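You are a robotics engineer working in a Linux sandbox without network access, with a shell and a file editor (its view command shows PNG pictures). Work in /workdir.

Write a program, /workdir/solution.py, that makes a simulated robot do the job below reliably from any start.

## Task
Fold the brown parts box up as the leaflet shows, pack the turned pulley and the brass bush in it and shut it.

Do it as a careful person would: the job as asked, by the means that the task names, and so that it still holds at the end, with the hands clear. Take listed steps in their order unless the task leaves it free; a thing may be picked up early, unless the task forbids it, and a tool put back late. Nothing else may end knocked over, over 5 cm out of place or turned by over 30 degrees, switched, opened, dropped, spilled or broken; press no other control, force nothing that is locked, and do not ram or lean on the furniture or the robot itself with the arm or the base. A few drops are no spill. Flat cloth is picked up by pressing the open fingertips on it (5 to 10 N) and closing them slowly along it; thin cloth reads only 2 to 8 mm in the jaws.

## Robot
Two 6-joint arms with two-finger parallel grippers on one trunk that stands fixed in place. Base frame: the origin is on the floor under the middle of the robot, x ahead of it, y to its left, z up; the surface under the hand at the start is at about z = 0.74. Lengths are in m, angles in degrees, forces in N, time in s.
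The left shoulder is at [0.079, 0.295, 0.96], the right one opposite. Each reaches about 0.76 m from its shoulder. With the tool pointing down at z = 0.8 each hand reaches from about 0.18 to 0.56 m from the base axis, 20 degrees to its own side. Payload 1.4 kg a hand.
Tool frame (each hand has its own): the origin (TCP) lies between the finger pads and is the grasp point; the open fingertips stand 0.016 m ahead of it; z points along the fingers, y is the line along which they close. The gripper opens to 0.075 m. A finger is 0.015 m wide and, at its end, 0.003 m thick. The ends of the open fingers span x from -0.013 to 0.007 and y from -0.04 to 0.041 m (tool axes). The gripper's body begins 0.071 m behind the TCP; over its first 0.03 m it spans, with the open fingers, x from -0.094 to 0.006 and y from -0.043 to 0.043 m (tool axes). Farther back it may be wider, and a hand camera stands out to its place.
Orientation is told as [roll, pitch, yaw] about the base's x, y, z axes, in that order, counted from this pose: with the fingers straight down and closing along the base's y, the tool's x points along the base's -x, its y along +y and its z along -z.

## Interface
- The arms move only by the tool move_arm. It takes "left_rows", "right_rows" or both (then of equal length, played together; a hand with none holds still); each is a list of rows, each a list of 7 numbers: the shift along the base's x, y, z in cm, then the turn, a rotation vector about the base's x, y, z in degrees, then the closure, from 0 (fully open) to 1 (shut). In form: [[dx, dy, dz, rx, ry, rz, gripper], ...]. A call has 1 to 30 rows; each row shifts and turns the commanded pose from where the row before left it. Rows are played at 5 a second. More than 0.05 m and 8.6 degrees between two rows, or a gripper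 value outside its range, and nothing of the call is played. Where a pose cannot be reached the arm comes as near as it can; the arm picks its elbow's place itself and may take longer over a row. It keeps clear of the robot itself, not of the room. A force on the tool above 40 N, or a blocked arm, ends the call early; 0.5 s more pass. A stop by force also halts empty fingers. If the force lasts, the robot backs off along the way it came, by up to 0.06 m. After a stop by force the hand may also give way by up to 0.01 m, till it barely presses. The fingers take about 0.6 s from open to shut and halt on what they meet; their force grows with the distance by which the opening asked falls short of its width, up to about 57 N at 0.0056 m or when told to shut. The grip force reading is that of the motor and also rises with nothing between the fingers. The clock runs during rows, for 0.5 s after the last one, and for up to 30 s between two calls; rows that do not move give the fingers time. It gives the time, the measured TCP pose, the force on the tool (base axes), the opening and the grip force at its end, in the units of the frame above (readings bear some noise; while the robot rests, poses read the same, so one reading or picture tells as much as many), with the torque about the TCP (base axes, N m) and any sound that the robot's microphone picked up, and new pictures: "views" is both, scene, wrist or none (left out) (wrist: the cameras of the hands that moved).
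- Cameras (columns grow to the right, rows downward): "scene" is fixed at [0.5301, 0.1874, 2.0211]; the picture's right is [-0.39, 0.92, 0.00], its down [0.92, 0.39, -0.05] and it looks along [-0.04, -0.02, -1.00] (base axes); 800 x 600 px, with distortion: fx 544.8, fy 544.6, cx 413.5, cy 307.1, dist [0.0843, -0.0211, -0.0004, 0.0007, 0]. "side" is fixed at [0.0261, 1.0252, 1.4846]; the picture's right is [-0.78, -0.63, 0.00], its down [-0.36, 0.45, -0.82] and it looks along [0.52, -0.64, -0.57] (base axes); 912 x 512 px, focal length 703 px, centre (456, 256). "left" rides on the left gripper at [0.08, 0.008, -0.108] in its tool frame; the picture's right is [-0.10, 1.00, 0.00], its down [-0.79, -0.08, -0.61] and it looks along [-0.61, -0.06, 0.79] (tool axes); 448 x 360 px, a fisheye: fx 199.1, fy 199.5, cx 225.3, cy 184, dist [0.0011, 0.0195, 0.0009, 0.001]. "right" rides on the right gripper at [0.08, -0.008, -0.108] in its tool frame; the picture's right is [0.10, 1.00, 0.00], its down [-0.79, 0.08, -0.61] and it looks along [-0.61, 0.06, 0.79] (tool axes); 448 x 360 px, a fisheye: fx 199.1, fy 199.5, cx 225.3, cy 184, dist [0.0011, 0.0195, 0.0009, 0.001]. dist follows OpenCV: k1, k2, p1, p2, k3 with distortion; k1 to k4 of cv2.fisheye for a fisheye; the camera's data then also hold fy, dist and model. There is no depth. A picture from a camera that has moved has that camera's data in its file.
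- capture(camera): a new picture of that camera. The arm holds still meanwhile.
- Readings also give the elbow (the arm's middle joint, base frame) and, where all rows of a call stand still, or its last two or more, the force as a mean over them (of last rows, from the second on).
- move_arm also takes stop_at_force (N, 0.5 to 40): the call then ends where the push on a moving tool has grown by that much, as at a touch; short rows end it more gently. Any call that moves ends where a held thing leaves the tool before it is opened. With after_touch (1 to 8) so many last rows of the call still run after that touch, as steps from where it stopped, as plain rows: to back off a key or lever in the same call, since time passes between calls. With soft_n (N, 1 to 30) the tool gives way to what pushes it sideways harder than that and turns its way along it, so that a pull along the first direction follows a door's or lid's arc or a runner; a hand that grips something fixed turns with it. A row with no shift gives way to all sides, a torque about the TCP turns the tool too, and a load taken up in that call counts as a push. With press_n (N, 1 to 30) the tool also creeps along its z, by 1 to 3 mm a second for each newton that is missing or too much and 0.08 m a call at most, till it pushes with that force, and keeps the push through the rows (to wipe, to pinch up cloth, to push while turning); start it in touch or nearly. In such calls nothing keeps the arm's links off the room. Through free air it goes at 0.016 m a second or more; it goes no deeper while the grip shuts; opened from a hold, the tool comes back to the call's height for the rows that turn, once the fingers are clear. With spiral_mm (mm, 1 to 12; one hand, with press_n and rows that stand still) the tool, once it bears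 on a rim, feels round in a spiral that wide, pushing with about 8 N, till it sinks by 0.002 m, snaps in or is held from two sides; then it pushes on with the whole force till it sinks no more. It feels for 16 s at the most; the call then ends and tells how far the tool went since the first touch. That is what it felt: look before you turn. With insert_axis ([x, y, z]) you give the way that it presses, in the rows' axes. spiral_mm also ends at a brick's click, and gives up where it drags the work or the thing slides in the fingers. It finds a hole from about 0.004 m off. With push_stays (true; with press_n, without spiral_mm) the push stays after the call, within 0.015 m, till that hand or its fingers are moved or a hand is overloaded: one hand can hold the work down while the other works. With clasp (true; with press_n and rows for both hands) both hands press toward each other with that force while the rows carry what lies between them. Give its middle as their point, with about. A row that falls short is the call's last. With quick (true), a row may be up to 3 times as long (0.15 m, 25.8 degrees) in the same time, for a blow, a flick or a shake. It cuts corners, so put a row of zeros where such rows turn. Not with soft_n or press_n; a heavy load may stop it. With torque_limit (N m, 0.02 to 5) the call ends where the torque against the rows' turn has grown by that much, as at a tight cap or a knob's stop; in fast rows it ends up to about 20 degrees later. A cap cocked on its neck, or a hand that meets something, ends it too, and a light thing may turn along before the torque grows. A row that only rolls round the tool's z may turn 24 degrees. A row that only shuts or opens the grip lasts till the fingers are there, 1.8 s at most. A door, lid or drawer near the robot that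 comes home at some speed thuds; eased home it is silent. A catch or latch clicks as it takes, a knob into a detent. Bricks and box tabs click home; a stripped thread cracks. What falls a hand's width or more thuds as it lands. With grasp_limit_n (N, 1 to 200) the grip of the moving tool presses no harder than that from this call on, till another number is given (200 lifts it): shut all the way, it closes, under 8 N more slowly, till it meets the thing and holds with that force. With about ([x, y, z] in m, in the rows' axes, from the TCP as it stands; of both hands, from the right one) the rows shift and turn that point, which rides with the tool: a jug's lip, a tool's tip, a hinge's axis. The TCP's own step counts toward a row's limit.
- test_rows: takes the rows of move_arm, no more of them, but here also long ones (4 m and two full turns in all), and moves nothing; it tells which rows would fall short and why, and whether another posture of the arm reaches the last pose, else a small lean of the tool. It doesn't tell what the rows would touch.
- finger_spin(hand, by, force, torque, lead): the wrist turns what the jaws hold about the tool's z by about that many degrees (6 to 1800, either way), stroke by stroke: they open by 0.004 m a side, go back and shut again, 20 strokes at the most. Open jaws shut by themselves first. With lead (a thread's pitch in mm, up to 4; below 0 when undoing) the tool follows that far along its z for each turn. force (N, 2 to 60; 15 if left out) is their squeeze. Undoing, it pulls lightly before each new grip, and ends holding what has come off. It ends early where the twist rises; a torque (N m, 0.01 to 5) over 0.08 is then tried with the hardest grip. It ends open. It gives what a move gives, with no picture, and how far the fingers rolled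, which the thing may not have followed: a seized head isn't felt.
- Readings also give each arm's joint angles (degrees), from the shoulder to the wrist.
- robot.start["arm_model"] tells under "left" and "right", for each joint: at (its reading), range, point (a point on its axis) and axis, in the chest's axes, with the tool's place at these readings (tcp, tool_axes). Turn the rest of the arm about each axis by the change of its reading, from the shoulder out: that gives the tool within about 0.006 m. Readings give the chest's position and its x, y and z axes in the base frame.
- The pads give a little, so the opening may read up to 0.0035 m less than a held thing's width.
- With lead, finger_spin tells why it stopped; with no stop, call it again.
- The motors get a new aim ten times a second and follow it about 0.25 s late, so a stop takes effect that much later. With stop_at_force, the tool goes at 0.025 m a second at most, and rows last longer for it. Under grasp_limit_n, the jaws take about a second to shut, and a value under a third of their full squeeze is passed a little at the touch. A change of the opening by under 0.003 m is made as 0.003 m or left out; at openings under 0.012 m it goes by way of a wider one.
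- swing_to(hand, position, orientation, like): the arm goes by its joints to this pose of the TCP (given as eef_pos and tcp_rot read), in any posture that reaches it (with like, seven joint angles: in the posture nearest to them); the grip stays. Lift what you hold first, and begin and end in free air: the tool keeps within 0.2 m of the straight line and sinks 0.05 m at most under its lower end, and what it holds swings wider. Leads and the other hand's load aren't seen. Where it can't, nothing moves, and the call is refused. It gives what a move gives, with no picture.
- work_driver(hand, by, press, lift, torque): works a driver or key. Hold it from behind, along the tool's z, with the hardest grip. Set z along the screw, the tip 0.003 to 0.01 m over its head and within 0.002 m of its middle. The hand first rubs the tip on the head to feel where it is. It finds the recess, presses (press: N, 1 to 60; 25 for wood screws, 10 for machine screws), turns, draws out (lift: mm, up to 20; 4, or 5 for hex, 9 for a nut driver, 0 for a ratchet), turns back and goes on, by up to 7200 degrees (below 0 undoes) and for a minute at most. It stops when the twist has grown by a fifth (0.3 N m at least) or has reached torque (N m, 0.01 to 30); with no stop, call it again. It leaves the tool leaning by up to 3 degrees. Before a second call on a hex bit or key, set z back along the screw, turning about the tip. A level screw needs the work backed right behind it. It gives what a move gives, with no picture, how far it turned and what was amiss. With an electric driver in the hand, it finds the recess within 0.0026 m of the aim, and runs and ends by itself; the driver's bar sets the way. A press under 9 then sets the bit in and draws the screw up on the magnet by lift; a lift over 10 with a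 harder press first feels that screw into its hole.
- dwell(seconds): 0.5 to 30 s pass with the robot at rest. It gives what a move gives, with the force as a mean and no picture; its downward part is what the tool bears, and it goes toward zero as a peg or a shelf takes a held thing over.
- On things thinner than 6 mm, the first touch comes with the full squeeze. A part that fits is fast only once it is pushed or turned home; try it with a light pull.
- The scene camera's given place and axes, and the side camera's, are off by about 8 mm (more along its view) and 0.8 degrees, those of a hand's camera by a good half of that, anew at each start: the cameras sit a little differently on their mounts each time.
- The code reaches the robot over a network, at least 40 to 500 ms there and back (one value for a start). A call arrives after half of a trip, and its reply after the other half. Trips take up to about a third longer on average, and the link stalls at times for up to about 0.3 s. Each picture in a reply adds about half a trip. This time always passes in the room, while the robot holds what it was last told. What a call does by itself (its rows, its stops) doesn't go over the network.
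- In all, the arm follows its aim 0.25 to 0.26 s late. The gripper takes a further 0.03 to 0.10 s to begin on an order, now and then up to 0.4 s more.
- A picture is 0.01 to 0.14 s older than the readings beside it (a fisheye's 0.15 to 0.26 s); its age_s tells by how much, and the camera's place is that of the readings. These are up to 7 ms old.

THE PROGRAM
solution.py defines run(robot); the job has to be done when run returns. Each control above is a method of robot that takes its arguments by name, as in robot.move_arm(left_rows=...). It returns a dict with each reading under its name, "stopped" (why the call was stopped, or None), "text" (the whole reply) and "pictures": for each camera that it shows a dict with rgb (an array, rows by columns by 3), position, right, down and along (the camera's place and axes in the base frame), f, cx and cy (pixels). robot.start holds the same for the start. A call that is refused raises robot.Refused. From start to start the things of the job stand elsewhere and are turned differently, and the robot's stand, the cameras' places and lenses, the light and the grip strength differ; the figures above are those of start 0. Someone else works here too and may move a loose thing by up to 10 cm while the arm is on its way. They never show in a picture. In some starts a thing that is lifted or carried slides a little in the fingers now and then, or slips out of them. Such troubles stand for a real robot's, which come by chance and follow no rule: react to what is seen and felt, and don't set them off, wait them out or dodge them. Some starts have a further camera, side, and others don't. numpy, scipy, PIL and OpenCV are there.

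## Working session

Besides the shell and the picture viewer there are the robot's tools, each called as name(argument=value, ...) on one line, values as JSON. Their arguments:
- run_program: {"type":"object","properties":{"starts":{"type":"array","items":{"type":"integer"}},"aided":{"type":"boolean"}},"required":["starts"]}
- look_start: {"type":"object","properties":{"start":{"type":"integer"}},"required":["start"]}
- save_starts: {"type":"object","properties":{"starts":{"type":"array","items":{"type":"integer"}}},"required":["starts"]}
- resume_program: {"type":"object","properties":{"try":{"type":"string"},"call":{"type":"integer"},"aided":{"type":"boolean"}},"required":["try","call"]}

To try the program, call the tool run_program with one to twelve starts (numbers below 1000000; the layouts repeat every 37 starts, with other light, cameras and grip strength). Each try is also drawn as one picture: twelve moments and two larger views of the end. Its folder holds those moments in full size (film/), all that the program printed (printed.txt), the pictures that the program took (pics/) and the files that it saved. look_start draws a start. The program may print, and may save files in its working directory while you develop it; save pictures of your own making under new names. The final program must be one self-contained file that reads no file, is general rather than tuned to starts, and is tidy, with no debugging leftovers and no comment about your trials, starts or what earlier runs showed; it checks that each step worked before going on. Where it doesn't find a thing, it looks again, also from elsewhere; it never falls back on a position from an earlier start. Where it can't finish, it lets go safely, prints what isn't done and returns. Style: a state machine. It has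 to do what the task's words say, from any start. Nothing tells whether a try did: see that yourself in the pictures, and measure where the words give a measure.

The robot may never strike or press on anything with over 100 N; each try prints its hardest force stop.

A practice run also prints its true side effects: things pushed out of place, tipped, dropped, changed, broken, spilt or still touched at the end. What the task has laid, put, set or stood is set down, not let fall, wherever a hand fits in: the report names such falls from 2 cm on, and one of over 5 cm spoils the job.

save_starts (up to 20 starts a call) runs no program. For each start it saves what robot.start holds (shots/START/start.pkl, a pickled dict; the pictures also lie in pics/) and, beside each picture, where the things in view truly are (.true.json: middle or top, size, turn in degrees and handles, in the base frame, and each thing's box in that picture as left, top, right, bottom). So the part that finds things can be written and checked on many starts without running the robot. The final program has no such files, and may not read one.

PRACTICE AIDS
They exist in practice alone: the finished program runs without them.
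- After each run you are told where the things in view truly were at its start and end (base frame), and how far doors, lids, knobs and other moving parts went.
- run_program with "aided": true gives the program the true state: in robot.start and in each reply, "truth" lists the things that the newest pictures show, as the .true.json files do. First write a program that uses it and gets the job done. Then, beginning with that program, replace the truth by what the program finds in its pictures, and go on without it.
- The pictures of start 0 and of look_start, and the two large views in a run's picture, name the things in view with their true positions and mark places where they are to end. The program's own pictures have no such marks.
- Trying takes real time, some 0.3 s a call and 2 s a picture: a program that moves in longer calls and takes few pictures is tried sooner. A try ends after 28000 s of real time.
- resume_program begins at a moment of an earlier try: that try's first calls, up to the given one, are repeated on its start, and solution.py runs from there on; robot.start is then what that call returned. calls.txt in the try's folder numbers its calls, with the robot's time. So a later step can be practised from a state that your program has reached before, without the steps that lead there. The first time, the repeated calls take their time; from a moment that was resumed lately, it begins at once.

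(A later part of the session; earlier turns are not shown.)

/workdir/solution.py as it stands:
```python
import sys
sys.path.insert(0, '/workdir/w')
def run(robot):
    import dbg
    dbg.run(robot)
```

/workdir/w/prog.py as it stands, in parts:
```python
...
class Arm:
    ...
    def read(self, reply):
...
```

```bash
cd /workdir && grep -v " go " runs/142_start3959/out.txt | cut -c1-170 | head -40
```

```text
 495 1148.6 ===== pack
 498 1164.0 locate v1 r FAIL  m76 c0.00 s0.16 [357.4 -59.5 0.5] mv [0.0 0.0 0.0] err [6.4 1.5 0.2]
 500 1166.6 locate v2 r OK  m103 c0.00 s0.07 [357.4 -61.2 1.1] mv [0.0 -1.7 0.6] err [6.4 -0.2 0.8]
 503 1171.4 spot v3 pulley OK 0.79 [546.1 -233.4] err [11.1 4.6]
 503 1171.4 pick pulley (15,5,22)
 506 1174.2  spot v4 pulley OK 0.79 [545.7 -233.8] err [10.7 4.2]
 508 1176.8  spot v5 pulley OK 0.76 [547.6 -232.4] err [12.6 5.6]
 512 1184.6 set_down pulley [547.3 -233.7 4.0] [321.4 -58.9 7.0] 80
 519 1196.8  TRUE set_down [351.0 -61.0 0.3]  ls90 rs90 lfe90 rfe90 lbe88 rbe88 fw90 wt81 iw98 bw38 l6 lw93 p[311.0 -63.0 11.0] b[565.0 -307.0 9.0]
 522 1200.6 spot v6 pulley OK 0.68 [318.8 -61.1] err [7.8 1.9]
 525 1203.7 locate v7 r OK  m75 c0.05 s0.15 [355.0 -63.2 1.0] mv [-2.4 -2.0 -0.1] err [4.0 -2.2 0.7]
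 528 1209.0 spot v8 bush OK 0.72 [577.9 -302.8] err [12.9 4.2]
 528 1209.0 pick bush (15,5,22)
 531 1211.7  spot v9 bush OK 0.71 [576.9 -303.8] err [11.9 3.2]
 533 1214.1  spot v10 bush OK 0.73 [579.4 -303.4] err [14.4 3.6]
 537 1223.1 set_down bush [578.4 -303.2 8.5] [384.9 -59.6 11.5] 80
 544 1235.4  TRUE set_down   rw92 p[311.0 -63.0 11.0] b[375.0 -66.0 12.0]
 547 1239.1 spot v11 bush OK 0.58 [384.6 -62.2] err [9.6 3.8]
 547 1239.1 ===== check_lid
 550 1246.0 locate v12 l OK  m162 c0.06 s0.00 [359.3 -56.1 0.3] mv [4.3 7.0 -0.7] err [8.3 4.9 0.0] | bw36 l8 fl56 | T bw38 l6 fl56
 550 1246.0 ===== shut
 553 1255.6  locate v13 r OK  m114 c0.06 s0.01 [358.3 -57.4 1.0] mv [-1.0 -1.2 0.7] err [7.3 3.6 0.7]
 555 1260.7  HOLD shut [0.0 -59.0 61.0] [-1.8 -2.3 -1.9] op 5.2
 555 1260.7 raise_back_wall
 559 1268.8  TRUE raise_back_wall   bw84 l11 fl56
 564 1277.4 locate v14 r OK  m107 c0.00 s0.01 [364.0 -58.3 0.7] mv [5.7 -0.9 -0.3] err [12.0 3.7 0.7] | l57 fl58 | T l57 fl56
 568 1291.0 tuck
 579 1304.8  TRUE tuck [352.0 -60.0 0.6]  lbe90 rbe90 bw88 l92 fl88 lw91 rw91
 582 1318.0 ===== check_lid
 585 1325.0 locate v15 l OK  m149 c0.00 s0.00 [359.6 -58.5 1.4] mv [-4.4 -0.2 0.7] err [7.6 1.5 0.8] | bw91 l86 fl88 | T bw88 l92 fl88
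 586 1330.8 END setbacks {} real 186 s cpu 20 s
```

```bash
cd /workdir && ./build final && cp solution.py w/solution_143.py && rm -rf /tmp/src_143 && cp -r src /tmp/src_143 && python3 -m pyflakes solution.py 2>/dev/null; python3 -c "import ast;ast.parse(open('solution.py').read())"; ls runs | grep -E '^13[789]' | sed 's/.*start//' | awk '{s[$1%37]=1} END{for(k=0;k<37;k++) if(!s[k]) printf "%d ",k}'
```

```text
3 4 7 10 12 16 17 19 21 22 24 25 27 28 30 31 36 
```

run_program(starts=[4036,4037,4040,4043,4045,4049,4050,4052,4054,4055,4057,4062], aided=false)

```text
start 4036: the program ran to its end; ended at 1483 s after 610 calls; force stops 0; side effects: none; picture: runs/143_start4036/film.png
truly, at the start (base frame, m): brown parts box middle [0.392, 0.066, 0.741], turned -69.0 degrees; turned pulley middle [0.317, -0.143, 0.748], turned -82.0 degrees; brown parts box inside top [0.394, 0.067, 0.743], turned -69.0 degrees; brass bush middle [0.52, -0.128, 0.749], turned -174.0 degrees; brown parts box left front ear middle [0.267, 0.146, 0.741], turned to -0.0 degrees (shut 90.0, open 0.0); brown parts box left side middle [0.348, 0.178, 0.741], turned to -0.0 degrees (shut 90.0, open 0.0); brown parts box front wall middle [0.308, 0.033, 0.741], turned to -0.0 degrees (shut 90.0, open 0.0); brown parts box wall top middle [0.277, 0.021, 0.741], turned to -0.0 degrees (shut 90.0, open 0.0); brown parts box inner wall middle [0.248, 0.01, 0.741], turned to -0.0 degrees (shut 90.0, open 0.0); brown parts box left back ear middle [0.43, 0.21, 0.741], turned to 0.0 degrees (shut 90.0, open 0.0); brown parts box back wall middle [0.477, 0.099, 0.741], turned to -0.0 degrees (shut 90.0, open 0.0); brown parts box right front ear middle [0.354, -0.078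, 0.741], turned to -0.0 degrees (shut 90.0, open 0.0); brown parts box right side middle [0.436, -0.046, 0.741], turned to -0.0 degrees (shut 90.0, open 0.0); brown parts box left lid wing middle [0.52, 0.232, 0.741], turned to 0.0 degrees (shut 90.0, open 0.0); brown parts box right back ear middle [0.518, -0.014, 0.741], turned to 0.0 degrees (shut 90.0, open 0.0); brown parts box lid middle [0.556, 0.13, 0.741], turned to -0.0 degrees (shut 90.0, open 0.0)
truly, at the end (base frame, m): brown parts box middle [0.357, -0.063, 0.741], turned 0.0 degrees; turned pulley middle [0.316, -0.065, 0.751], turned -138.0 degrees; brown parts box inside top [0.357, -0.062, 0.743], turned 0.0 degrees; brass bush middle [0.381, -0.062, 0.752], turned -165.0 degrees; brown parts box left front ear middle [0.295, -0.121, 0.771], turned to 89.6 degrees (shut 90.0, open 0.0); brown parts box wall top middle [0.357, -0.122, 0.8], turned to 80.9 degrees (shut 90.0, open 0.0); brown parts box front wall middle [0.357, -0.125, 0.771], turned to 89.6 degrees (shut 90.0, open 0.0); brown parts box inner wall middle [0.357, -0.118, 0.772], turned to 98.3 degrees (shut 90.0, open 0.0); brown parts box lid flap middle [0.357, -0.114, 0.776], turned to 88.1 degrees (shut 90.0, open 0.0); brown parts box right front ear middle [0.419, -0.122, 0.771], turned to 89.6 degrees (shut 90.0, open 0.0); brown parts box left side middle [0.266, -0.063, 0.771], turned to 89.8 degrees (shut 90.0, open 0.0); brown parts box left lid wing middle [0.271, -0.059, 0.779], turned to 91.5 degrees (shut 90.0, open 0.0); brown parts box left back ear middle [0.295, -0.005, 0.771], turned to 89.5 degrees (shut 90.0, open 0.0); brown parts box lid middle [0.357, -0.056, 0.8], turned to 91.7 degrees (shut 90.0, open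 0.0); brown parts box back wall middle [0.358, -0.001, 0.771], turned to 87.8 degrees (shut 90.0, open 0.0); brown parts box right back ear middle [0.42, -0.005, 0.771], turned to 89.5 degrees (shut 90.0, open 0.0)
truly, parts that move: brown parts box left front ear turns from 90 (shut) to 0 (open) degrees: -0 at the start, -29.4 to 139.4 on the way, 89.6 at the end; brown parts box left side turns from 90 (shut) to 0 (open) degrees: -0 at the start, -0 to 147.4 on the way, 89.8 at the end; brown parts box front wall turns from 90 (shut) to 0 (open) degrees: -0 at the start, -0.1 to 90.5 on the way, 89.6 at the end; brown parts box wall top turns from 90 (shut) to 0 (open) degrees: -0 at the start, -0 to 97.5 on the way, 80.9 at the end; brown parts box inner wall turns from 90 (shut) to 0 (open) degrees: -0 at the start, -0 to 111.4 on the way, 98.3 at the end; brown parts box left back ear turns from 90 (shut) to 0 (open) degrees: 0 at the start, -29.4 to 148.1 on the way, 89.5 at the end; brown parts box back wall turns from 90 (shut) to 0 (open) degrees: -0 at the start, -1.3 to 90.4 on the way, 87.8 at the end; brown parts box right front ear turns from 90 (shut) to 0 (open) degrees: -0 at the start, -28.8 to 139.6 on the way, 89.6 at the end
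pack: the fingers have missed the bush
The box is folded, packed and shut.

start 4037: the program ran to its end; ended at 1487 s after 621 calls; force stops 0; side effects: none; picture: runs/143_start4037/film.png
truly, at the start (base frame, m): brown parts box middle [0.409, 0.167, 0.741], turned -130.0 degrees; turned pulley middle [0.368, -0.118, 0.748], turned -57.0 degrees; brown parts box inside top [0.41, 0.166, 0.743], turned -130.0 degrees; brass bush middle [0.269, -0.033, 0.749], turned -6.0 degrees; brown parts box front wall middle [0.339, 0.225, 0.741], turned to -0.0 degrees (shut 90.0, open 0.0); brown parts box wall top middle [0.314, 0.246, 0.741], turned to -0.0 degrees (shut 90.0, open 0.0); brown parts box inner wall middle [0.29, 0.266, 0.741], turned to -0.0 degrees (shut 90.0, open 0.0); brown parts box right front ear middle [0.265, 0.13, 0.741], turned to -0.0 degrees (shut 90.0, open 0.0); brown parts box right side middle [0.332, 0.074, 0.741], turned to -0.0 degrees (shut 90.0, open 0.0); brown parts box left front ear middle [0.418, 0.316, 0.741], turned to -0.0 degrees (shut 90.0, open 0.0); brown parts box left side middle [0.486, 0.26, 0.741], turned to -0.0 degrees (shut 90.0, open 0.0); brown parts box right back ear middle [0.399, 0.018, 0.741], turned to 0.0 degrees (shut 90.0, open 0.0); brown parts box back wall middle [0.479, 0.109, 0.741], turned to -0.0 degrees (shut 90.0, open 0.0); brown parts box right lid wing middle [0.478, -0.03, 0.741], turned to 0.0 degrees (shut 90.0, open 0.0); brown parts box left back ear middle [0.553, 0.204, 0.741], turned to 0.0 degrees (shut 90.0, open 0.0); brown parts box lid middle [0.545, 0.055, 0.741], turned to -0.0 degrees (shut 90.0, open 0.0)
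truly, at the end (base frame, m): brown parts box middle [0.368, -0.054, 0.741], turned 1.0 degrees; turned pulley middle [0.325, -0.056, 0.751], turned -86.0 degrees; brown parts box inside top [0.368, -0.052, 0.743], turned 1.0 degrees; brass bush middle [0.392, -0.054, 0.752], turned -72.0 degrees; brown parts box left front ear middle [0.307, -0.114, 0.77], turned to 89.6 degrees (shut 90.0, open 0.0); brown parts box wall top middle [0.369, -0.113, 0.8], turned to 82.7 degrees (shut 90.0, open 0.0); brown parts box front wall middle [0.369, -0.116, 0.771], turned to 89.6 degrees (shut 90.0, open 0.0); brown parts box inner wall middle [0.369, -0.109, 0.772], turned to 96.5 degrees (shut 90.0, open 0.0); brown parts box lid flap middle [0.369, -0.104, 0.775], turned to 87.6 degrees (shut 90.0, open 0.0); brown parts box left side middle [0.276, -0.056, 0.771], turned to 90.2 degrees (shut 90.0, open 0.0); brown parts box right front ear middle [0.431, -0.111, 0.771], turned to 89.6 degrees (shut 90.0, open 0.0); brown parts box left lid wing middle [0.281, -0.051, 0.779], turned to 92.5 degrees (shut 90.0, open 0.0); brown parts box left back ear middle [0.304, 0.003, 0.77], turned to 89.5 degrees (shut 90.0, open 0.0); brown parts box back wall middle [0.366, 0.009, 0.771], turned to 87.8 degrees (shut 90.0, open 0.0); brown parts box lid middle [0.367, -0.047, 0.799], turned to 92.2 degrees (shut 90.0, open 0.0); brown parts box right back ear middle [0.429, 0.006, 0.771], turned to 89.5 degrees (shut 90.0, open 0.0)
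truly, parts that move: brown parts box front wall turns from 90 (shut) to 0 (open) degrees: -0 at the start, -0.1 to 90.8 on the way, 89.6 at the end; brown parts box wall top turns from 90 (shut) to 0 (open) degrees: -0 at the start, -0 to 97.3 on the way, 82.7 at the end; brown parts box inner wall turns from 90 (shut) to 0 (open) degrees: -0 at the start, -0 to 109.9 on the way, 96.5 at the end; brown parts box right front ear turns from 90 (shut) to 0 (open) degrees: -0 at the start, -28.5 to 139.1 on the way, 89.6 at the end; brown parts box right side turns from 90 (shut) to 0 (open) degrees: -0 at the start, -0 to 147.2 on the way, 89.5 at the end; brown parts box left front ear turns from 90 (shut) to 0 (open) degrees: -0 at the start, -27.9 to 140.4 on the way, 89.6 at the end; brown parts box left side turns from 90 (shut) to 0 (open) degrees: -0 at the start, -0 to 147 on the way, 90.2 at the end; brown parts box right back ear turns from 90 (shut) to 0 (open) degrees: 0 at the start, -28.4 to 147.3 on the way, 89.5 at the end
wings_and_flap: the left wing has sprung back
The box is folded, packed and shut.

start 4040: the program ran to its end; ended at 1316 s after 558 calls; force stops 0; side effects: none; picture: runs/143_start4040/film.png
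truly, at the start (base frame, m): brown parts box middle [0.441, 0.125, 0.741], turned -125.0 degrees; turned pulley middle [0.348, -0.205, 0.748], turned -179.0 degrees; brown parts box inside top [0.442, 0.124, 0.743], turned -125.0 degrees; brass bush middle [0.485, -0.154, 0.749], turned -35.0 degrees; brown parts box right front ear middle [0.3, 0.077, 0.741], turned to -0.0 degrees (shut 90.0, open 0.0); brown parts box front wall middle [0.367, 0.177, 0.741], turned to -0.0 degrees (shut 90.0, open 0.0); brown parts box wall top middle [0.341, 0.196, 0.741], turned to -0.0 degrees (shut 90.0, open 0.0); brown parts box right side middle [0.371, 0.026, 0.741], turned to -0.0 degrees (shut 90.0, open 0.0); brown parts box inner wall middle [0.315, 0.214, 0.741], turned to -0.0 degrees (shut 90.0, open 0.0); brown parts box right back ear middle [0.443, -0.024, 0.741], turned to 0.0 degrees (shut 90.0, open 0.0); brown parts box back wall middle [0.515, 0.072, 0.741], turned to -0.0 degrees (shut 90.0, open 0.0); brown parts box left front ear middle [0.439, 0.274, 0.741], turned to -0.0 degrees (shut 90.0, open 0.0); brown parts box right lid wing middle [0.525, -0.067, 0.741], turned to 0.0 degrees (shut 90.0, open 0.0); brown parts box left side middle [0.511, 0.223, 0.741], turned to -0.0 degrees (shut 90.0, open 0.0); brown parts box left back ear middle [0.582, 0.172, 0.741], turned to 0.0 degrees (shut 90.0, open 0.0); brown parts box lid middle [0.585, 0.023, 0.741], turned to -0.0 degrees (shut 90.0, open 0.0)
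truly, at the end (base frame, m): brown parts box middle [0.364, -0.06, 0.741], turned 1.0 degrees; turned pulley middle [0.327, -0.059, 0.751], turned 165.0 degrees; brown parts box inside top [0.364, -0.058, 0.743], turned 1.0 degrees; brass bush middle [0.392, -0.057, 0.752], turned -53.0 degrees; brown parts box left front ear middle [0.302, -0.119, 0.771], turned to 89.6 degrees (shut 90.0, open 0.0); brown parts box wall top middle [0.365, -0.118, 0.8], turned to 80.8 degrees (shut 90.0, open 0.0); brown parts box front wall middle [0.365, -0.122, 0.771], turned to 89.6 degrees (shut 90.0, open 0.0); brown parts box inner wall middle [0.365, -0.114, 0.772], turned to 98.4 degrees (shut 90.0, open 0.0); brown parts box lid flap middle [0.365, -0.11, 0.774], turned to 87.4 degrees (shut 90.0, open 0.0); brown parts box left side middle [0.272, -0.061, 0.771], turned to 89.3 degrees (shut 90.0, open 0.0); brown parts box left lid wing middle [0.278, -0.056, 0.778], turned to 90.9 degrees (shut 90.0, open 0.0); brown parts box right front ear middle [0.427, -0.118, 0.77], turned to 89.6 degrees (shut 90.0, open 0.0); brown parts box left back ear middle [0.301, -0.002, 0.771], turned to 89.5 degrees (shut 90.0, open 0.0); brown parts box lid middle [0.364, -0.053, 0.799], turned to 92.5 degrees (shut 90.0, open 0.0); brown parts box back wall middle [0.364, 0.003, 0.771], turned to 87.8 degrees (shut 90.0, open 0.0); brown parts box right back ear middle [0.426, -0.001, 0.77], turned to 89.5 degrees (shut 90.0, open 0.0)
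truly, parts that move: brown parts box right front ear turns from 90 (shut) to 0 (open) degrees: -0 at the start, -34 to 139.5 on the way, 89.6 at the end; brown parts box front wall turns from 90 (shut) to 0 (open) degrees: -0 at the start, -1.1 to 90.7 on the way, 89.6 at the end; brown parts box wall top turns from 90 (shut) to 0 (open) degrees: -0 at the start, -0 to 97.5 on the way, 80.8 at the end; brown parts box right side turns from 90 (shut) to 0 (open) degrees: -0 at the start, -0 to 148.5 on the way, 90.4 at the end; brown parts box inner wall turns from 90 (shut) to 0 (open) degrees: -0 at the start, -0 to 108.5 on the way, 98.4 at the end; brown parts box right back ear turns from 90 (shut) to 0 (open) degrees: 0 at the start, -33.9 to 148.3 on the way, 89.5 at the end; brown parts box back wall turns from 90 (shut) to 0 (open) degrees: -0 at the start, -1 to 90.4 on the way, 87.8 at the end; brown parts box left front ear turns from 90 (shut) to 0 (open) degrees: -0 at the start, -28.8 to 139.2 on the way, 89.6 at the end
The box is folded, packed and shut.

start 4043: the program ran to its end; ended at 1322 s after 610 calls; force stops 0; side effects: none; picture: runs/143_start4043/film.png
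truly, at the start (base frame, m): brown parts box middle [0.341, 0.069, 0.741], turned -101.0 degrees; turned pulley middle [0.417, -0.137, 0.748], turned 157.0 degrees; brown parts box inside top [0.343, 0.068, 0.743], turned -101.0 degrees; brass bush middle [0.46, -0.23, 0.749], turned 157.0 degrees; brown parts box front wall middle [0.252, 0.085, 0.741], turned to -0.0 degrees (shut 90.0, open 0.0); brown parts box wall top middle [0.22, 0.091, 0.741], turned to -0.0 degrees (shut 90.0, open 0.0); brown parts box back wall middle [0.431, 0.052, 0.741], turned to -0.0 degrees (shut 90.0, open 0.0); brown parts box left side middle [0.364, 0.187, 0.741], turned to -0.0 degrees (shut 90.0, open 0.0); brown parts box right side middle [0.319, -0.05, 0.741], turned to -0.0 degrees (shut 90.0, open 0.0); brown parts box left front ear middle [0.277, 0.203, 0.741], turned to -0.0 degrees (shut 90.0, open 0.0); brown parts box inner wall middle [0.189, 0.097, 0.741], turned to -0.0 degrees (shut 90.0, open 0.0); brown parts box right front ear middle [0.233, -0.034, 0.741], turned to -0.0 degrees (shut 90.0, open 0.0); brown parts box left back ear middle [0.45, 0.171, 0.741], turned to 0.0 degrees (shut 90.0, open 0.0); brown parts box right back ear middle [0.405, -0.066, 0.741], turned to 0.0 degrees (shut 90.0, open 0.0); brown parts box lid middle [0.515, 0.036, 0.741], turned to -0.0 degrees (shut 90.0, open 0.0); brown parts box left lid wing middle [0.537, 0.142, 0.741], turned to 0.0 degrees (shut 90.0, open 0.0)
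truly, at the end (base frame, m): brown parts box middle [0.351, -0.059, 0.741], turned -1.0 degrees; turned pulley middle [0.313, -0.057, 0.751], turned 27.0 degrees; brown parts box inside top [0.351, -0.058, 0.743], turned -1.0 degrees; brass bush middle [0.378, -0.059, 0.752], turned 141.0 degrees; brown parts box left front ear middle [0.288, -0.117, 0.771], turned to 89.6 degrees (shut 90.0, open 0.0); brown parts box wall top middle [0.35, -0.118, 0.8], turned to 86.7 degrees (shut 90.0, open 0.0); brown parts box front wall middle [0.35, -0.121, 0.771], turned to 89.5 degrees (shut 90.0, open 0.0); brown parts box inner wall middle [0.35, -0.114, 0.771], turned to 92.6 degrees (shut 90.0, open 0.0); brown parts box lid flap middle [0.35, -0.11, 0.776], turned to 88.1 degrees (shut 90.0, open 0.0); brown parts box right front ear middle [0.413, -0.119, 0.771], turned to 89.6 degrees (shut 90.0, open 0.0); brown parts box left side middle [0.259, -0.058, 0.771], turned to 90.0 degrees (shut 90.0, open 0.0); brown parts box left lid wing middle [0.265, -0.054, 0.779], turned to 91.3 degrees (shut 90.0, open 0.0); brown parts box left back ear middle [0.29, 0.0, 0.771], turned to 89.5 degrees (shut 90.0, open 0.0); brown parts box back wall middle [0.352, 0.003, 0.771], turned to 87.8 degrees (shut 90.0, open 0.0); brown parts box lid middle [0.351, -0.052, 0.8], turned to 91.7 degrees (shut 90.0, open 0.0); brown parts box right back ear middle [0.414, -0.002, 0.771], turned to 89.5 degrees (shut 90.0, open 0.0)
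truly, parts that move: brown parts box front wall turns from 90 (shut) to 0 (open) degrees: -0 at the start, -0.3 to 90.5 on the way, 89.5 at the end; brown parts box wall top turns from 90 (shut) to 0 (open) degrees: -0 at the start, -0 to 97.3 on the way, 86.7 at the end; brown parts box back wall turns from 90 (shut) to 0 (open) degrees: -0 at the start, -1 to 90.4 on the way, 87.8 at the end; brown parts box left side turns from 90 (shut) to 0 (open) degrees: -0 at the start, -0 to 147.3 on the way, 90 at the end; brown parts box right side turns from 90 (shut) to 0 (open) degrees: -0 at the start, -0 to 149.4 on the way, 89.7 at the end; brown parts box left front ear turns from 90 (shut) to 0 (open) degrees: -0 at the start, -29.1 to 139.3 on the way, 89.6 at the end; brown parts box inner wall turns from 90 (shut) to 0 (open) degrees: -0 at the start, -0 to 111.1 on the way, 92.6 at the end; brown parts box right front ear turns from 90 (shut) to 0 (open) degrees: -0 at the start, -37.8 to 139.9 on the way, 89.6 at the end
pack: the part slipped out of the fingers
The box is folded, packed and shut.

start 4045: the program ran to its end; ended at 1310 s after 574 calls; force stops 0; side effects: none; picture: runs/143_start4045/film.png
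truly, at the start (base frame, m): brown parts box middle [0.457, 0.135, 0.741], turned -114.0 degrees; turned pulley middle [0.329, -0.044, 0.748], turned 120.0 degrees; brown parts box inside top [0.459, 0.135, 0.743], turned -114.0 degrees; brass bush middle [0.44, -0.135, 0.749], turned 174.0 degrees; brown parts box wall top middle [0.345, 0.185, 0.741], turned to -0.0 degrees (shut 90.0, open 0.0); brown parts box inner wall middle [0.315, 0.198, 0.741], turned to -0.0 degrees (shut 90.0, open 0.0); brown parts box front wall middle [0.374, 0.172, 0.741], turned to -0.0 degrees (shut 90.0, open 0.0); brown parts box left front ear middle [0.426, 0.281, 0.741], turned to -0.0 degrees (shut 90.0, open 0.0); brown parts box right front ear middle [0.329, 0.06, 0.741], turned to -0.0 degrees (shut 90.0, open 0.0); brown parts box left side middle [0.506, 0.246, 0.741], turned to -0.0 degrees (shut 90.0, open 0.0); brown parts box right side middle [0.409, 0.025, 0.741], turned to -0.0 degrees (shut 90.0, open 0.0); brown parts box back wall middle [0.54, 0.099, 0.741], turned to -0.0 degrees (shut 90.0, open 0.0); brown parts box left back ear middle [0.586, 0.21, 0.741], turned to 0.0 degrees (shut 90.0, open 0.0); brown parts box right back ear middle [0.489, -0.01, 0.741], turned to 0.0 degrees (shut 90.0, open 0.0); brown parts box lid middle [0.619, 0.064, 0.741], turned to -0.0 degrees (shut 90.0, open 0.0); brown parts box left lid wing middle [0.665, 0.162, 0.741], turned to 0.0 degrees (shut 90.0, open 0.0)
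truly, at the end (base frame, m): brown parts box middle [0.358, -0.078, 0.741], turned -2.0 degrees; turned pulley middle [0.318, -0.076, 0.751], turned 73.0 degrees; brown parts box inside top [0.358, -0.076, 0.743], turned -2.0 degrees; brass bush middle [0.385, -0.077, 0.752], turned 150.0 degrees; brown parts box left front ear middle [0.293, -0.134, 0.771], turned to 89.6 degrees (shut 90.0, open 0.0); brown parts box wall top middle [0.356, -0.136, 0.8], turned to 80.7 degrees (shut 90.0, open 0.0); brown parts box front wall middle [0.356, -0.14, 0.771], turned to 89.6 degrees (shut 90.0, open 0.0); brown parts box inner wall middle [0.356, -0.133, 0.772], turned to 98.5 degrees (shut 90.0, open 0.0); brown parts box lid flap middle [0.356, -0.128, 0.776], turned to 88.0 degrees (shut 90.0, open 0.0); brown parts box left side middle [0.266, -0.074, 0.771], turned to 89.6 degrees (shut 90.0, open 0.0); brown parts box left lid wing middle [0.272, -0.07, 0.779], turned to 91.9 degrees (shut 90.0, open 0.0); brown parts box right front ear middle [0.418, -0.139, 0.77], turned to 89.6 degrees (shut 90.0, open 0.0); brown parts box lid middle [0.358, -0.071, 0.8], turned to 91.8 degrees (shut 90.0, open 0.0); brown parts box left back ear middle [0.298, -0.017, 0.771], turned to 89.5 degrees (shut 90.0, open 0.0); brown parts box back wall middle [0.36, -0.015, 0.771], turned to 87.8 degrees (shut 90.0, open 0.0); brown parts box right back ear middle [0.422, -0.022, 0.77], turned to 89.5 degrees (shut 90.0, open 0.0)
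truly, parts that move: brown parts box wall top turns from 90 (shut) to 0 (open) degrees: -0 at the start, -0 to 97.2 on the way, 80.7 at the end; brown parts box inner wall turns from 90 (shut) to 0 (open) degrees: -0 at the start, -0 to 109.1 on the way, 98.5 at the end; brown parts box front wall turns from 90 (shut) to 0 (open) degrees: -0 at the start, -0.2 to 90.4 on the way, 89.6 at the end; brown parts box left front ear turns from 90 (shut) to 0 (open) degrees: -0 at the start, -27.9 to 139.5 on the way, 89.6 at the end; brown parts box right front ear turns from 90 (shut) to 0 (open) degrees: -0 at the start, -30.7 to 139.7 on the way, 89.6 at the end; brown parts box left side turns from 90 (shut) to 0 (open) degrees: -0 at the start, -0 to 146.7 on the way, 89.6 at the end; brown parts box right side turns from 90 (shut) to 0 (open) degrees: -0 at the start, -0 to 147.7 on the way, 90.1 at the end; brown parts box back wall turns from 90 (shut) to 0 (open) degrees: -0 at the start, -1 to 90.4 on the way, 87.8 at the end
The box is folded, packed and shut.

start 4049: the program ran to its end; ended at 1290 s after 575 calls; force stops 0; side effects: none; picture: runs/143_start4049/film.png
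truly, at the start (base frame, m): brown parts box middle [0.441, 0.134, 0.741], turned -162.0 degrees; turned pulley middle [0.385, -0.191, 0.748], turned 11.0 degrees; brown parts box inside top [0.442, 0.132, 0.743], turned -162.0 degrees; brass bush middle [0.486, -0.216, 0.749], turned 137.0 degrees; brown parts box right side middle [0.327, 0.096, 0.741], turned to -0.0 degrees (shut 90.0, open 0.0); brown parts box right front ear middle [0.299, 0.179, 0.741], turned to -0.0 degrees (shut 90.0, open 0.0); brown parts box right back ear middle [0.355, 0.013, 0.741], turned to 0.0 degrees (shut 90.0, open 0.0); brown parts box front wall middle [0.413, 0.22, 0.741], turned to -0.0 degrees (shut 90.0, open 0.0); brown parts box back wall middle [0.47, 0.048, 0.741], turned to -0.0 degrees (shut 90.0, open 0.0); brown parts box wall top middle [0.402, 0.251, 0.741], turned to -0.0 degrees (shut 90.0, open 0.0); brown parts box inner wall middle [0.392, 0.281, 0.741], turned to -0.0 degrees (shut 90.0, open 0.0); brown parts box right lid wing middle [0.395, -0.07, 0.741], turned to 0.0 degrees (shut 90.0, open 0.0); brown parts box lid middle [0.497, -0.033, 0.741], turned to -0.0 degrees (shut 90.0, open 0.0); brown parts box left side middle [0.556, 0.172, 0.741], turned to -0.0 degrees (shut 90.0, open 0.0); brown parts box left front ear middle [0.528, 0.255, 0.741], turned to -0.0 degrees (shut 90.0, open 0.0); brown parts box left back ear middle [0.583, 0.089, 0.741], turned to 0.0 degrees (shut 90.0, open 0.0)
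truly, at the end (base frame, m): brown parts box middle [0.36, -0.067, 0.741], turned -2.0 degrees; turned pulley middle [0.32, -0.066, 0.751], turned -10.0 degrees; brown parts box inside top [0.36, -0.065, 0.743], turned -2.0 degrees; brown parts box left front ear middle [0.295, -0.123, 0.771], turned to 89.6 degrees (shut 90.0, open 0.0); brown parts box wall top middle [0.357, -0.126, 0.8], turned to 82.6 degrees (shut 90.0, open 0.0); brown parts box front wall middle [0.357, -0.129, 0.771], turned to 89.6 degrees (shut 90.0, open 0.0); brown parts box inner wall middle [0.357, -0.122, 0.772], turned to 96.6 degrees (shut 90.0, open 0.0); brown parts box lid flap middle [0.358, -0.117, 0.776], turned to 88.0 degrees (shut 90.0, open 0.0); brown parts box right front ear middle [0.419, -0.128, 0.771], turned to 89.6 degrees (shut 90.0, open 0.0); brown parts box left side middle [0.268, -0.063, 0.771], turned to 90.0 degrees (shut 90.0, open 0.0); brown parts box left lid wing middle [0.273, -0.06, 0.779], turned to 91.5 degrees (shut 90.0, open 0.0); brown parts box left back ear middle [0.3, -0.006, 0.771], turned to 89.5 degrees (shut 90.0, open 0.0); brown parts box lid middle [0.36, -0.06, 0.8], turned to 91.8 degrees (shut 90.0, open 0.0); brown parts box back wall middle [0.362, -0.004, 0.771], turned to 87.8 degrees (shut 90.0, open 0.0); brown parts box right back ear middle [0.424, -0.011, 0.771], turned to 89.5 degrees (shut 90.0, open 0.0); brown parts box right lid wing middle [0.446, -0.066, 0.779], turned to 91.5 degrees (shut 90.0, open 0.0)
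truly, parts that move: brown parts box right side turns from 90 (shut) to 0 (open) degrees: -0 at the start, -0.1 to 148.5 on the way, 89.7 at the end; brown parts box right front ear turns from 90 (shut) to 0 (open) degrees: -0 at the start, -34 to 139.5 on the way, 89.6 at the end; brown parts box right back ear turns from 90 (shut) to 0 (open) degrees: 0 at the start, -33.9 to 148.1 on the way, 89.5 at the end; brown parts box front wall turns from 90 (shut) to 0 (open) degrees: -0 at the start, -0.1 to 90.5 on the way, 89.6 at the end; brown parts box back wall turns from 90 (shut) to 0 (open) degrees: -0 at the start, -1.1 to 90.4 on the way, 87.8 at the end; brown parts box wall top turns from 90 (shut) to 0 (open) degrees: -0 at the start, -0 to 97.4 on the way, 82.6 at the end; brown parts box inner wall turns from 90 (shut) to 0 (open) degrees: -0 at the start, -0 to 109.6 on the way, 96.6 at the end; brown parts box right lid wing turns from 90 (shut) to 0 (open) degrees: 0 at the start, -0.2 to 156.4 on the way, 91.5 at the end
The box is folded, packed and shut.

start 4050: the program ran to its end; ended at 1427 s after 667 calls; force stops 0; side effects: none; picture: runs/143_start4050/film.png
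truly, at the start (base frame, m): brown parts box middle [0.434, 0.06, 0.741], turned -83.0 degrees; turned pulley middle [0.326, -0.145, 0.748], turned 96.0 degrees; brown parts box inside top [0.436, 0.06, 0.743], turned -83.0 degrees; brass bush middle [0.472, -0.188, 0.749], turned -28.0 degrees; brown parts box left front ear middle [0.332, 0.169, 0.741], turned to -0.0 degrees (shut 90.0, open 0.0); brown parts box wall top middle [0.312, 0.045, 0.741], turned to -0.0 degrees (shut 90.0, open 0.0); brown parts box front wall middle [0.344, 0.049, 0.741], turned to -0.0 degrees (shut 90.0, open 0.0); brown parts box inner wall middle [0.28, 0.041, 0.741], turned to -0.0 degrees (shut 90.0, open 0.0); brown parts box left side middle [0.419, 0.18, 0.741], turned to -0.0 degrees (shut 90.0, open 0.0); brown parts box right front ear middle [0.362, -0.07, 0.741], turned to -0.0 degrees (shut 90.0, open 0.0); brown parts box left back ear middle [0.506, 0.19, 0.741], turned to 0.0 degrees (shut 90.0, open 0.0); brown parts box back wall middle [0.524, 0.071, 0.741], turned to -0.0 degrees (shut 90.0, open 0.0); brown parts box right side middle [0.449, -0.06, 0.741], turned to -0.0 degrees (shut 90.0, open 0.0); brown parts box right back ear middle [0.536, -0.049, 0.741], turned to 0.0 degrees (shut 90.0, open 0.0); brown parts box left lid wing middle [0.599, 0.189, 0.741], turned to 0.0 degrees (shut 90.0, open 0.0); brown parts box lid middle [0.609, 0.081, 0.741], turned to -0.0 degrees (shut 90.0, open 0.0)
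truly, at the end (base frame, m): brown parts box middle [0.346, -0.068, 0.741], turned 0.0 degrees; turned pulley middle [0.306, -0.068, 0.751], turned 68.0 degrees; brown parts box inside top [0.346, -0.066, 0.743], turned 0.0 degrees; brass bush middle [0.371, -0.068, 0.752], turned -45.0 degrees; brown parts box left front ear middle [0.284, -0.127, 0.771], turned to 89.6 degrees (shut 90.0, open 0.0); brown parts box wall top middle [0.346, -0.127, 0.8], turned to 80.5 degrees (shut 90.0, open 0.0); brown parts box front wall middle [0.346, -0.13, 0.771], turned to 89.6 degrees (shut 90.0, open 0.0); brown parts box inner wall middle [0.346, -0.123, 0.772], turned to 98.7 degrees (shut 90.0, open 0.0); brown parts box lid flap middle [0.346, -0.118, 0.776], turned to 88.1 degrees (shut 90.0, open 0.0); brown parts box left side middle [0.254, -0.069, 0.771], turned to 89.8 degrees (shut 90.0, open 0.0); brown parts box left lid wing middle [0.26, -0.064, 0.779], turned to 93.0 degrees (shut 90.0, open 0.0); brown parts box right front ear middle [0.409, -0.126, 0.771], turned to 89.6 degrees (shut 90.0, open 0.0); brown parts box lid middle [0.346, -0.061, 0.8], turned to 91.7 degrees (shut 90.0, open 0.0); brown parts box left back ear middle [0.283, -0.01, 0.771], turned to 89.5 degrees (shut 90.0, open 0.0); brown parts box back wall middle [0.345, -0.005, 0.771], turned to 87.8 degrees (shut 90.0, open 0.0); brown parts box right back ear middle [0.408, -0.009, 0.771], turned to 89.5 degrees (shut 90.0, open 0.0)
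truly, parts that move: brown parts box left front ear turns from 90 (shut) to 0 (open) degrees: -0 at the start, -40.3 to 139.9 on the way, 89.6 at the end; brown parts box wall top turns from 90 (shut) to 0 (open) degrees: -0 at the start, -0 to 97.3 on the way, 80.5 at the end; brown parts box front wall turns from 90 (shut) to 0 (open) degrees: -0 at the start, -0.3 to 90.5 on the way, 89.6 at the end; brown parts box inner wall turns from 90 (shut) to 0 (open) degrees: -0 at the start, -0 to 111.3 on the way, 98.7 at the end; brown parts box left side turns from 90 (shut) to 0 (open) degrees: -0 at the start, -0 to 150.1 on the way, 89.8 at the end; brown parts box right front ear turns from 90 (shut) to 0 (open) degrees: -0 at the start, -34.6 to 139.3 on the way, 89.6 at the end; brown parts box left back ear turns from 90 (shut) to 0 (open) degrees: 0 at the start, -40.3 to 148.4 on the way, 89.5 at the end; brown parts box back wall turns from 90 (shut) to 0 (open) degrees: -0 at the start, -1.2 to 90.4 on the way, 87.8 at the end
roll: the tabs have not clicked home
The box is folded, packed and shut.

start 4052: the program ran to its end; ended at 1300 s after 565 calls; force stops 0; side effects: none; picture: runs/143_start4052/film.png
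truly, at the start (base frame, m): brown parts box middle [0.298, 0.168, 0.741], turned -112.0 degrees; turned pulley middle [0.277, -0.172, 0.748], turned 87.0 degrees; brown parts box inside top [0.3, 0.168, 0.743], turned -112.0 degrees; brass bush middle [0.293, -0.033, 0.749], turned -104.0 degrees; brown parts box right back ear middle [0.336, 0.024, 0.741], turned to 0.0 degrees (shut 90.0, open 0.0); brown parts box right side middle [0.254, 0.056, 0.741], turned to -0.0 degrees (shut 90.0, open 0.0); brown parts box left side middle [0.343, 0.281, 0.741], turned to -0.0 degrees (shut 90.0, open 0.0); brown parts box left front ear middle [0.261, 0.313, 0.741], turned to -0.0 degrees (shut 90.0, open 0.0); brown parts box right lid wing middle [0.425, 0.002, 0.741], turned to 0.0 degrees (shut 90.0, open 0.0); brown parts box front wall middle [0.214, 0.202, 0.741], turned to -0.0 degrees (shut 90.0, open 0.0); brown parts box right front ear middle [0.173, 0.089, 0.741], turned to -0.0 degrees (shut 90.0, open 0.0); brown parts box left back ear middle [0.424, 0.248, 0.741], turned to 0.0 degrees (shut 90.0, open 0.0); brown parts box wall top middle [0.184, 0.214, 0.741], turned to -0.0 degrees (shut 90.0, open 0.0); brown parts box back wall middle [0.383, 0.135, 0.741], turned to -0.0 degrees (shut 90.0, open 0.0); brown parts box inner wall middle [0.154, 0.226, 0.741], turned to -0.0 degrees (shut 90.0, open 0.0); brown parts box left lid wing middle [0.505, 0.203, 0.741], turned to 0.0 degrees (shut 90.0, open 0.0)
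truly, at the end (base frame, m): brown parts box middle [0.366, -0.059, 0.741], turned 0.0 degrees; turned pulley middle [0.33, -0.059, 0.751], turned 30.0 degrees; brass bush middle [0.395, -0.057, 0.752], turned -179.0 degrees; brown parts box left front ear middle [0.304, -0.117, 0.771], turned to 89.6 degrees (shut 90.0, open 0.0); brown parts box wall top middle [0.366, -0.117, 0.8], turned to 88.1 degrees (shut 90.0, open 0.0); brown parts box front wall middle [0.366, -0.121, 0.771], turned to 89.5 degrees (shut 90.0, open 0.0); brown parts box inner wall middle [0.366, -0.114, 0.771], turned to 91.2 degrees (shut 90.0, open 0.0); brown parts box lid flap middle [0.366, -0.109, 0.775], turned to 87.6 degrees (shut 90.0, open 0.0); brown parts box right front ear middle [0.428, -0.117, 0.771], turned to 89.6 degrees (shut 90.0, open 0.0); brown parts box left side middle [0.274, -0.059, 0.771], turned to 90.0 degrees (shut 90.0, open 0.0); brown parts box left lid wing middle [0.28, -0.055, 0.779], turned to 92.3 degrees (shut 90.0, open 0.0); brown parts box lid middle [0.366, -0.052, 0.799], turned to 92.2 degrees (shut 90.0, open 0.0); brown parts box left back ear middle [0.303, -0.001, 0.77], turned to 89.5 degrees (shut 90.0, open 0.0); brown parts box back wall middle [0.366, 0.004, 0.771], turned to 87.8 degrees (shut 90.0, open 0.0); brown parts box right back ear middle [0.428, 0.0, 0.771], turned to 89.5 degrees (shut 90.0, open 0.0); brown parts box right lid wing middle [0.452, -0.054, 0.779], turned to 91.6 degrees (shut 90.0, open 0.0)
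truly, parts that move: brown parts box right back ear turns from 90 (shut) to 0 (open) degrees: 0 at the start, -28.9 to 147.8 on the way, 89.5 at the end; brown parts box right side turns from 90 (shut) to 0 (open) degrees: -0 at the start, -0 to 147.3 on the way, 89.6 at the end; brown parts box left side turns from 90 (shut) to 0 (open) degrees: -0 at the start, -0 to 147.7 on the way, 90 at the end; brown parts box left front ear turns from 90 (shut) to 0 (open) degrees: -0 at the start, -30.9 to 139 on the way, 89.6 at the end; brown parts box right lid wing turns from 90 (shut) to 0 (open) degrees: 0 at the start, -0.1 to 156.8 on the way, 91.6 at the end; brown parts box front wall turns from 90 (shut) to 0 (open) degrees: -0 at the start, -0.1 to 90.6 on the way, 89.5 at the end; brown parts box right front ear turns from 90 (shut) to 0 (open) degrees: -0 at the start, -28.9 to 139.5 on the way, 89.6 at the end; brown parts box left back ear turns from 90 (shut) to 0 (open) degrees: 0 at the start, -30.8 to 148.4 on the way, 89.5 at the end
The box is folded, packed and shut.

start 4054: the program ran to its end; ended at 1252 s after 568 calls; force stops 0; side effects: none; picture: runs/143_start4054/film.png
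truly, at the start (base frame, m): brown parts box middle [0.474, 0.291, 0.741], turned -133.0 degrees; turned pulley middle [0.282, 0.094, 0.748], turned -57.0 degrees; brown parts box inside top [0.476, 0.29, 0.743], turned -133.0 degrees; brass bush middle [0.407, -0.105, 0.749], turned 90.0 degrees; brown parts box right front ear middle [0.328, 0.262, 0.741], turned to -0.0 degrees (shut 90.0, open 0.0); brown parts box inner wall middle [0.36, 0.396, 0.741], turned to -0.0 degrees (shut 90.0, open 0.0); brown parts box wall top middle [0.384, 0.374, 0.741], turned to -0.0 degrees (shut 90.0, open 0.0); brown parts box right side middle [0.393, 0.202, 0.741], turned to -0.0 degrees (shut 90.0, open 0.0); brown parts box front wall middle [0.408, 0.352, 0.741], turned to -0.0 degrees (shut 90.0, open 0.0); brown parts box right back ear middle [0.457, 0.143, 0.741], turned to 0.0 degrees (shut 90.0, open 0.0); brown parts box left front ear middle [0.491, 0.439, 0.741], turned to -0.0 degrees (shut 90.0, open 0.0); brown parts box back wall middle [0.541, 0.229, 0.741], turned to -0.0 degrees (shut 90.0, open 0.0); brown parts box left side middle [0.556, 0.38, 0.741], turned to -0.0 degrees (shut 90.0, open 0.0); brown parts box right lid wing middle [0.533, 0.09, 0.741], turned to 0.0 degrees (shut 90.0, open 0.0)
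truly, at the end (base frame, m): brown parts box middle [0.367, -0.056, 0.741], turned 0.0 degrees; turned pulley middle [0.326, -0.056, 0.751], turned -118.0 degrees; brown parts box inside top [0.367, -0.054, 0.743], turned 0.0 degrees; brass bush middle [0.391, -0.055, 0.752], turned 55.0 degrees; brown parts box left front ear middle [0.305, -0.115, 0.771], turned to 89.6 degrees (shut 90.0, open 0.0); brown parts box wall top middle [0.367, -0.114, 0.8], turned to 81.6 degrees (shut 90.0, open 0.0); brown parts box front wall middle [0.367, -0.118, 0.771], turned to 89.6 degrees (shut 90.0, open 0.0); brown parts box inner wall middle [0.367, -0.111, 0.772], turned to 97.6 degrees (shut 90.0, open 0.0); brown parts box lid flap middle [0.367, -0.106, 0.776], turned to 88.2 degrees (shut 90.0, open 0.0); brown parts box right front ear middle [0.43, -0.114, 0.771], turned to 89.6 degrees (shut 90.0, open 0.0); brown parts box left side middle [0.275, -0.057, 0.771], turned to 89.8 degrees (shut 90.0, open 0.0); brown parts box left back ear middle [0.304, 0.002, 0.771], turned to 89.5 degrees (shut 90.0, open 0.0); brown parts box left lid wing middle [0.28, -0.053, 0.779], turned to 91.4 degrees (shut 90.0, open 0.0); brown parts box back wall middle [0.366, 0.007, 0.771], turned to 87.8 degrees (shut 90.0, open 0.0); brown parts box lid middle [0.367, -0.049, 0.8], turned to 91.5 degrees (shut 90.0, open 0.0); brown parts box right back ear middle [0.429, 0.003, 0.771], turned to 89.5 degrees (shut 90.0, open 0.0)
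truly, parts that move: brown parts box right front ear turns from 90 (shut) to 0 (open) degrees: -0 at the start, -29.5 to 139.4 on the way, 89.6 at the end; brown parts box inner wall turns from 90 (shut) to 0 (open) degrees: -0 at the start, -0 to 104.8 on the way, 97.6 at the end; brown parts box wall top turns from 90 (shut) to 0 (open) degrees: -0 at the start, -0 to 97.3 on the way, 81.6 at the end; brown parts box right side turns from 90 (shut) to 0 (open) degrees: -0 at the start, -0 to 147.4 on the way, 89.9 at the end; brown parts box front wall turns from 90 (shut) to 0 (open) degrees: -0 at the start, -0.3 to 90.5 on the way, 89.6 at the end; brown parts box right back ear turns from 90 (shut) to 0 (open) degrees: 0 at the start, -29.5 to 147.8 on the way, 89.5 at the end; brown parts box left front ear turns from 90 (shut) to 0 (open) degrees: -0 at the start, -28.6 to 140.5 on the way, 89.6 at the end; brown parts box back wall turns from 90 (shut) to 0 (open) degrees: -0 at the start, -1 to 90.4 on the way, 87.8 at the end
The box is folded, packed and shut.

start 4055: the program ran to its end; ended at 1337 s after 609 calls; force stops 0; side effects: none; picture: runs/143_start4055/film.png
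truly, at the start (base frame, m): brown parts box middle [0.51, 0.127, 0.741], turned 21.0 degrees; turned pulley middle [0.388, -0.257, 0.748], turned 71.0 degrees; brown parts box inside top [0.51, 0.128, 0.743], turned 21.0 degrees; brass bush middle [0.432, -0.122, 0.749], turned -120.0 degrees; brown parts box left back ear middle [0.367, 0.166, 0.741], turned to 0.0 degrees (shut 90.0, open 0.0); brown parts box left lid wing middle [0.346, 0.255, 0.741], turned to 0.0 degrees (shut 90.0, open 0.0); brown parts box left side middle [0.398, 0.084, 0.741], turned to -0.0 degrees (shut 90.0, open 0.0); brown parts box back wall middle [0.478, 0.211, 0.741], turned to -0.0 degrees (shut 90.0, open 0.0); brown parts box lid middle [0.448, 0.291, 0.741], turned to -0.0 degrees (shut 90.0, open 0.0); brown parts box left front ear middle [0.429, 0.002, 0.741], turned to -0.0 degrees (shut 90.0, open 0.0); brown parts box lid flap middle [0.419, 0.367, 0.741], turned to -0.0 degrees (shut 90.0, open 0.0); brown parts box front wall middle [0.543, 0.042, 0.741], turned to -0.0 degrees (shut 90.0, open 0.0); brown parts box right back ear middle [0.592, 0.251, 0.741], turned to 0.0 degrees (shut 90.0, open 0.0); brown parts box right lid wing middle [0.547, 0.332, 0.741], turned to 0.0 degrees (shut 90.0, open 0.0); brown parts box wall top middle [0.554, 0.011, 0.741], turned to -0.0 degrees (shut 90.0, open 0.0); brown parts box right side middle [0.623, 0.17, 0.741], turned to -0.0 degrees (shut 90.0, open 0.0)
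truly, at the end (base frame, m): brown parts box middle [0.363, -0.058, 0.741], turned 1.0 degrees; turned pulley middle [0.321, -0.06, 0.751], turned 66.0 degrees; brown parts box inside top [0.363, -0.057, 0.743], turned 1.0 degrees; brass bush middle [0.388, -0.057, 0.752], turned -155.0 degrees; brown parts box left front ear middle [0.303, -0.118, 0.77], turned to 89.6 degrees (shut 90.0, open 0.0); brown parts box wall top middle [0.365, -0.117, 0.8], turned to 83.6 degrees (shut 90.0, open 0.0); brown parts box front wall middle [0.365, -0.12, 0.771], turned to 89.5 degrees (shut 90.0, open 0.0); brown parts box inner wall middle [0.365, -0.113, 0.772], turned to 95.6 degrees (shut 90.0, open 0.0); brown parts box lid flap middle [0.364, -0.109, 0.775], turned to 87.8 degrees (shut 90.0, open 0.0); brown parts box left side middle [0.272, -0.061, 0.771], turned to 90.1 degrees (shut 90.0, open 0.0); brown parts box left lid wing middle [0.277, -0.056, 0.779], turned to 92.3 degrees (shut 90.0, open 0.0); brown parts box right front ear middle [0.427, -0.115, 0.771], turned to 89.6 degrees (shut 90.0, open 0.0); brown parts box lid middle [0.363, -0.051, 0.8], turned to 92.0 degrees (shut 90.0, open 0.0); brown parts box left back ear middle [0.3, -0.001, 0.77], turned to 89.5 degrees (shut 90.0, open 0.0); brown parts box back wall middle [0.362, 0.004, 0.771], turned to 87.8 degrees (shut 90.0, open 0.0); brown parts box right back ear middle [0.424, 0.002, 0.771], turned to 89.5 degrees (shut 90.0, open 0.0)
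truly, parts that move: brown parts box left back ear turns from 90 (shut) to 0 (open) degrees: 0 at the start, -31.3 to 147.9 on the way, 89.5 at the end; brown parts box left lid wing turns from 90 (shut) to 0 (open) degrees: 0 at the start, -0.1 to 157.1 on the way, 92.3 at the end; brown parts box left side turns from 90 (shut) to 0 (open) degrees: -0 at the start, -0 to 147.8 on the way, 90.1 at the end; brown parts box back wall turns from 90 (shut) to 0 (open) degrees: -0 at the start, -1.3 to 90.4 on the way, 87.8 at the end; brown parts box lid turns from 90 (shut) to 0 (open) degrees: -0 at the start, -0.3 to 92 on the way, 92 at the end; brown parts box left front ear turns from 90 (shut) to 0 (open) degrees: -0 at the start, -31.3 to 140.6 on the way, 89.6 at the end; brown parts box lid flap turns from 90 (shut) to 0 (open) degrees: -0 at the start, -23.1 to 108 on the way, 87.8 at the end; brown parts box front wall turns from 90 (shut) to 0 (open) degrees: -0 at the start, -0.4 to 90.5 on the way, 89.5 at the end
pack: the fingers have missed the bush
The box is folded, packed and shut.

start 4057: the program ran to its end; ended at 1380 s after 595 calls; force stops 0; side effects: none; picture: runs/143_start4057/film.png
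truly, at the start (base frame, m): brown parts box middle [0.299, 0.182, 0.741], turned -106.0 degrees; turned pulley middle [0.186, -0.029, 0.748], turned 41.0 degrees; brown parts box inside top [0.3, 0.181, 0.743], turned -106.0 degrees; brass bush middle [0.392, -0.062, 0.749], turned -30.0 degrees; brown parts box left side middle [0.331, 0.298, 0.741], turned to -0.0 degrees (shut 90.0, open 0.0); brown parts box left front ear middle [0.247, 0.321, 0.741], turned to -0.0 degrees (shut 90.0, open 0.0); brown parts box front wall middle [0.211, 0.206, 0.741], turned to -0.0 degrees (shut 90.0, open 0.0); brown parts box left back ear middle [0.415, 0.274, 0.741], turned to 0.0 degrees (shut 90.0, open 0.0); brown parts box wall top middle [0.18, 0.215, 0.741], turned to -0.0 degrees (shut 90.0, open 0.0); brown parts box back wall middle [0.386, 0.157, 0.741], turned to -0.0 degrees (shut 90.0, open 0.0); brown parts box inner wall middle [0.149, 0.223, 0.741], turned to -0.0 degrees (shut 90.0, open 0.0); brown parts box right side middle [0.266, 0.065, 0.741], turned to -0.0 degrees (shut 90.0, open 0.0); brown parts box left lid wing middle [0.5, 0.237, 0.741], turned to 0.0 degrees (shut 90.0, open 0.0); brown parts box right front ear middle [0.182, 0.089, 0.741], turned to -0.0 degrees (shut 90.0, open 0.0); brown parts box lid middle [0.468, 0.134, 0.741], turned to -0.0 degrees (shut 90.0, open 0.0); brown parts box right back ear middle [0.351, 0.042, 0.741], turned to 0.0 degrees (shut 90.0, open 0.0)
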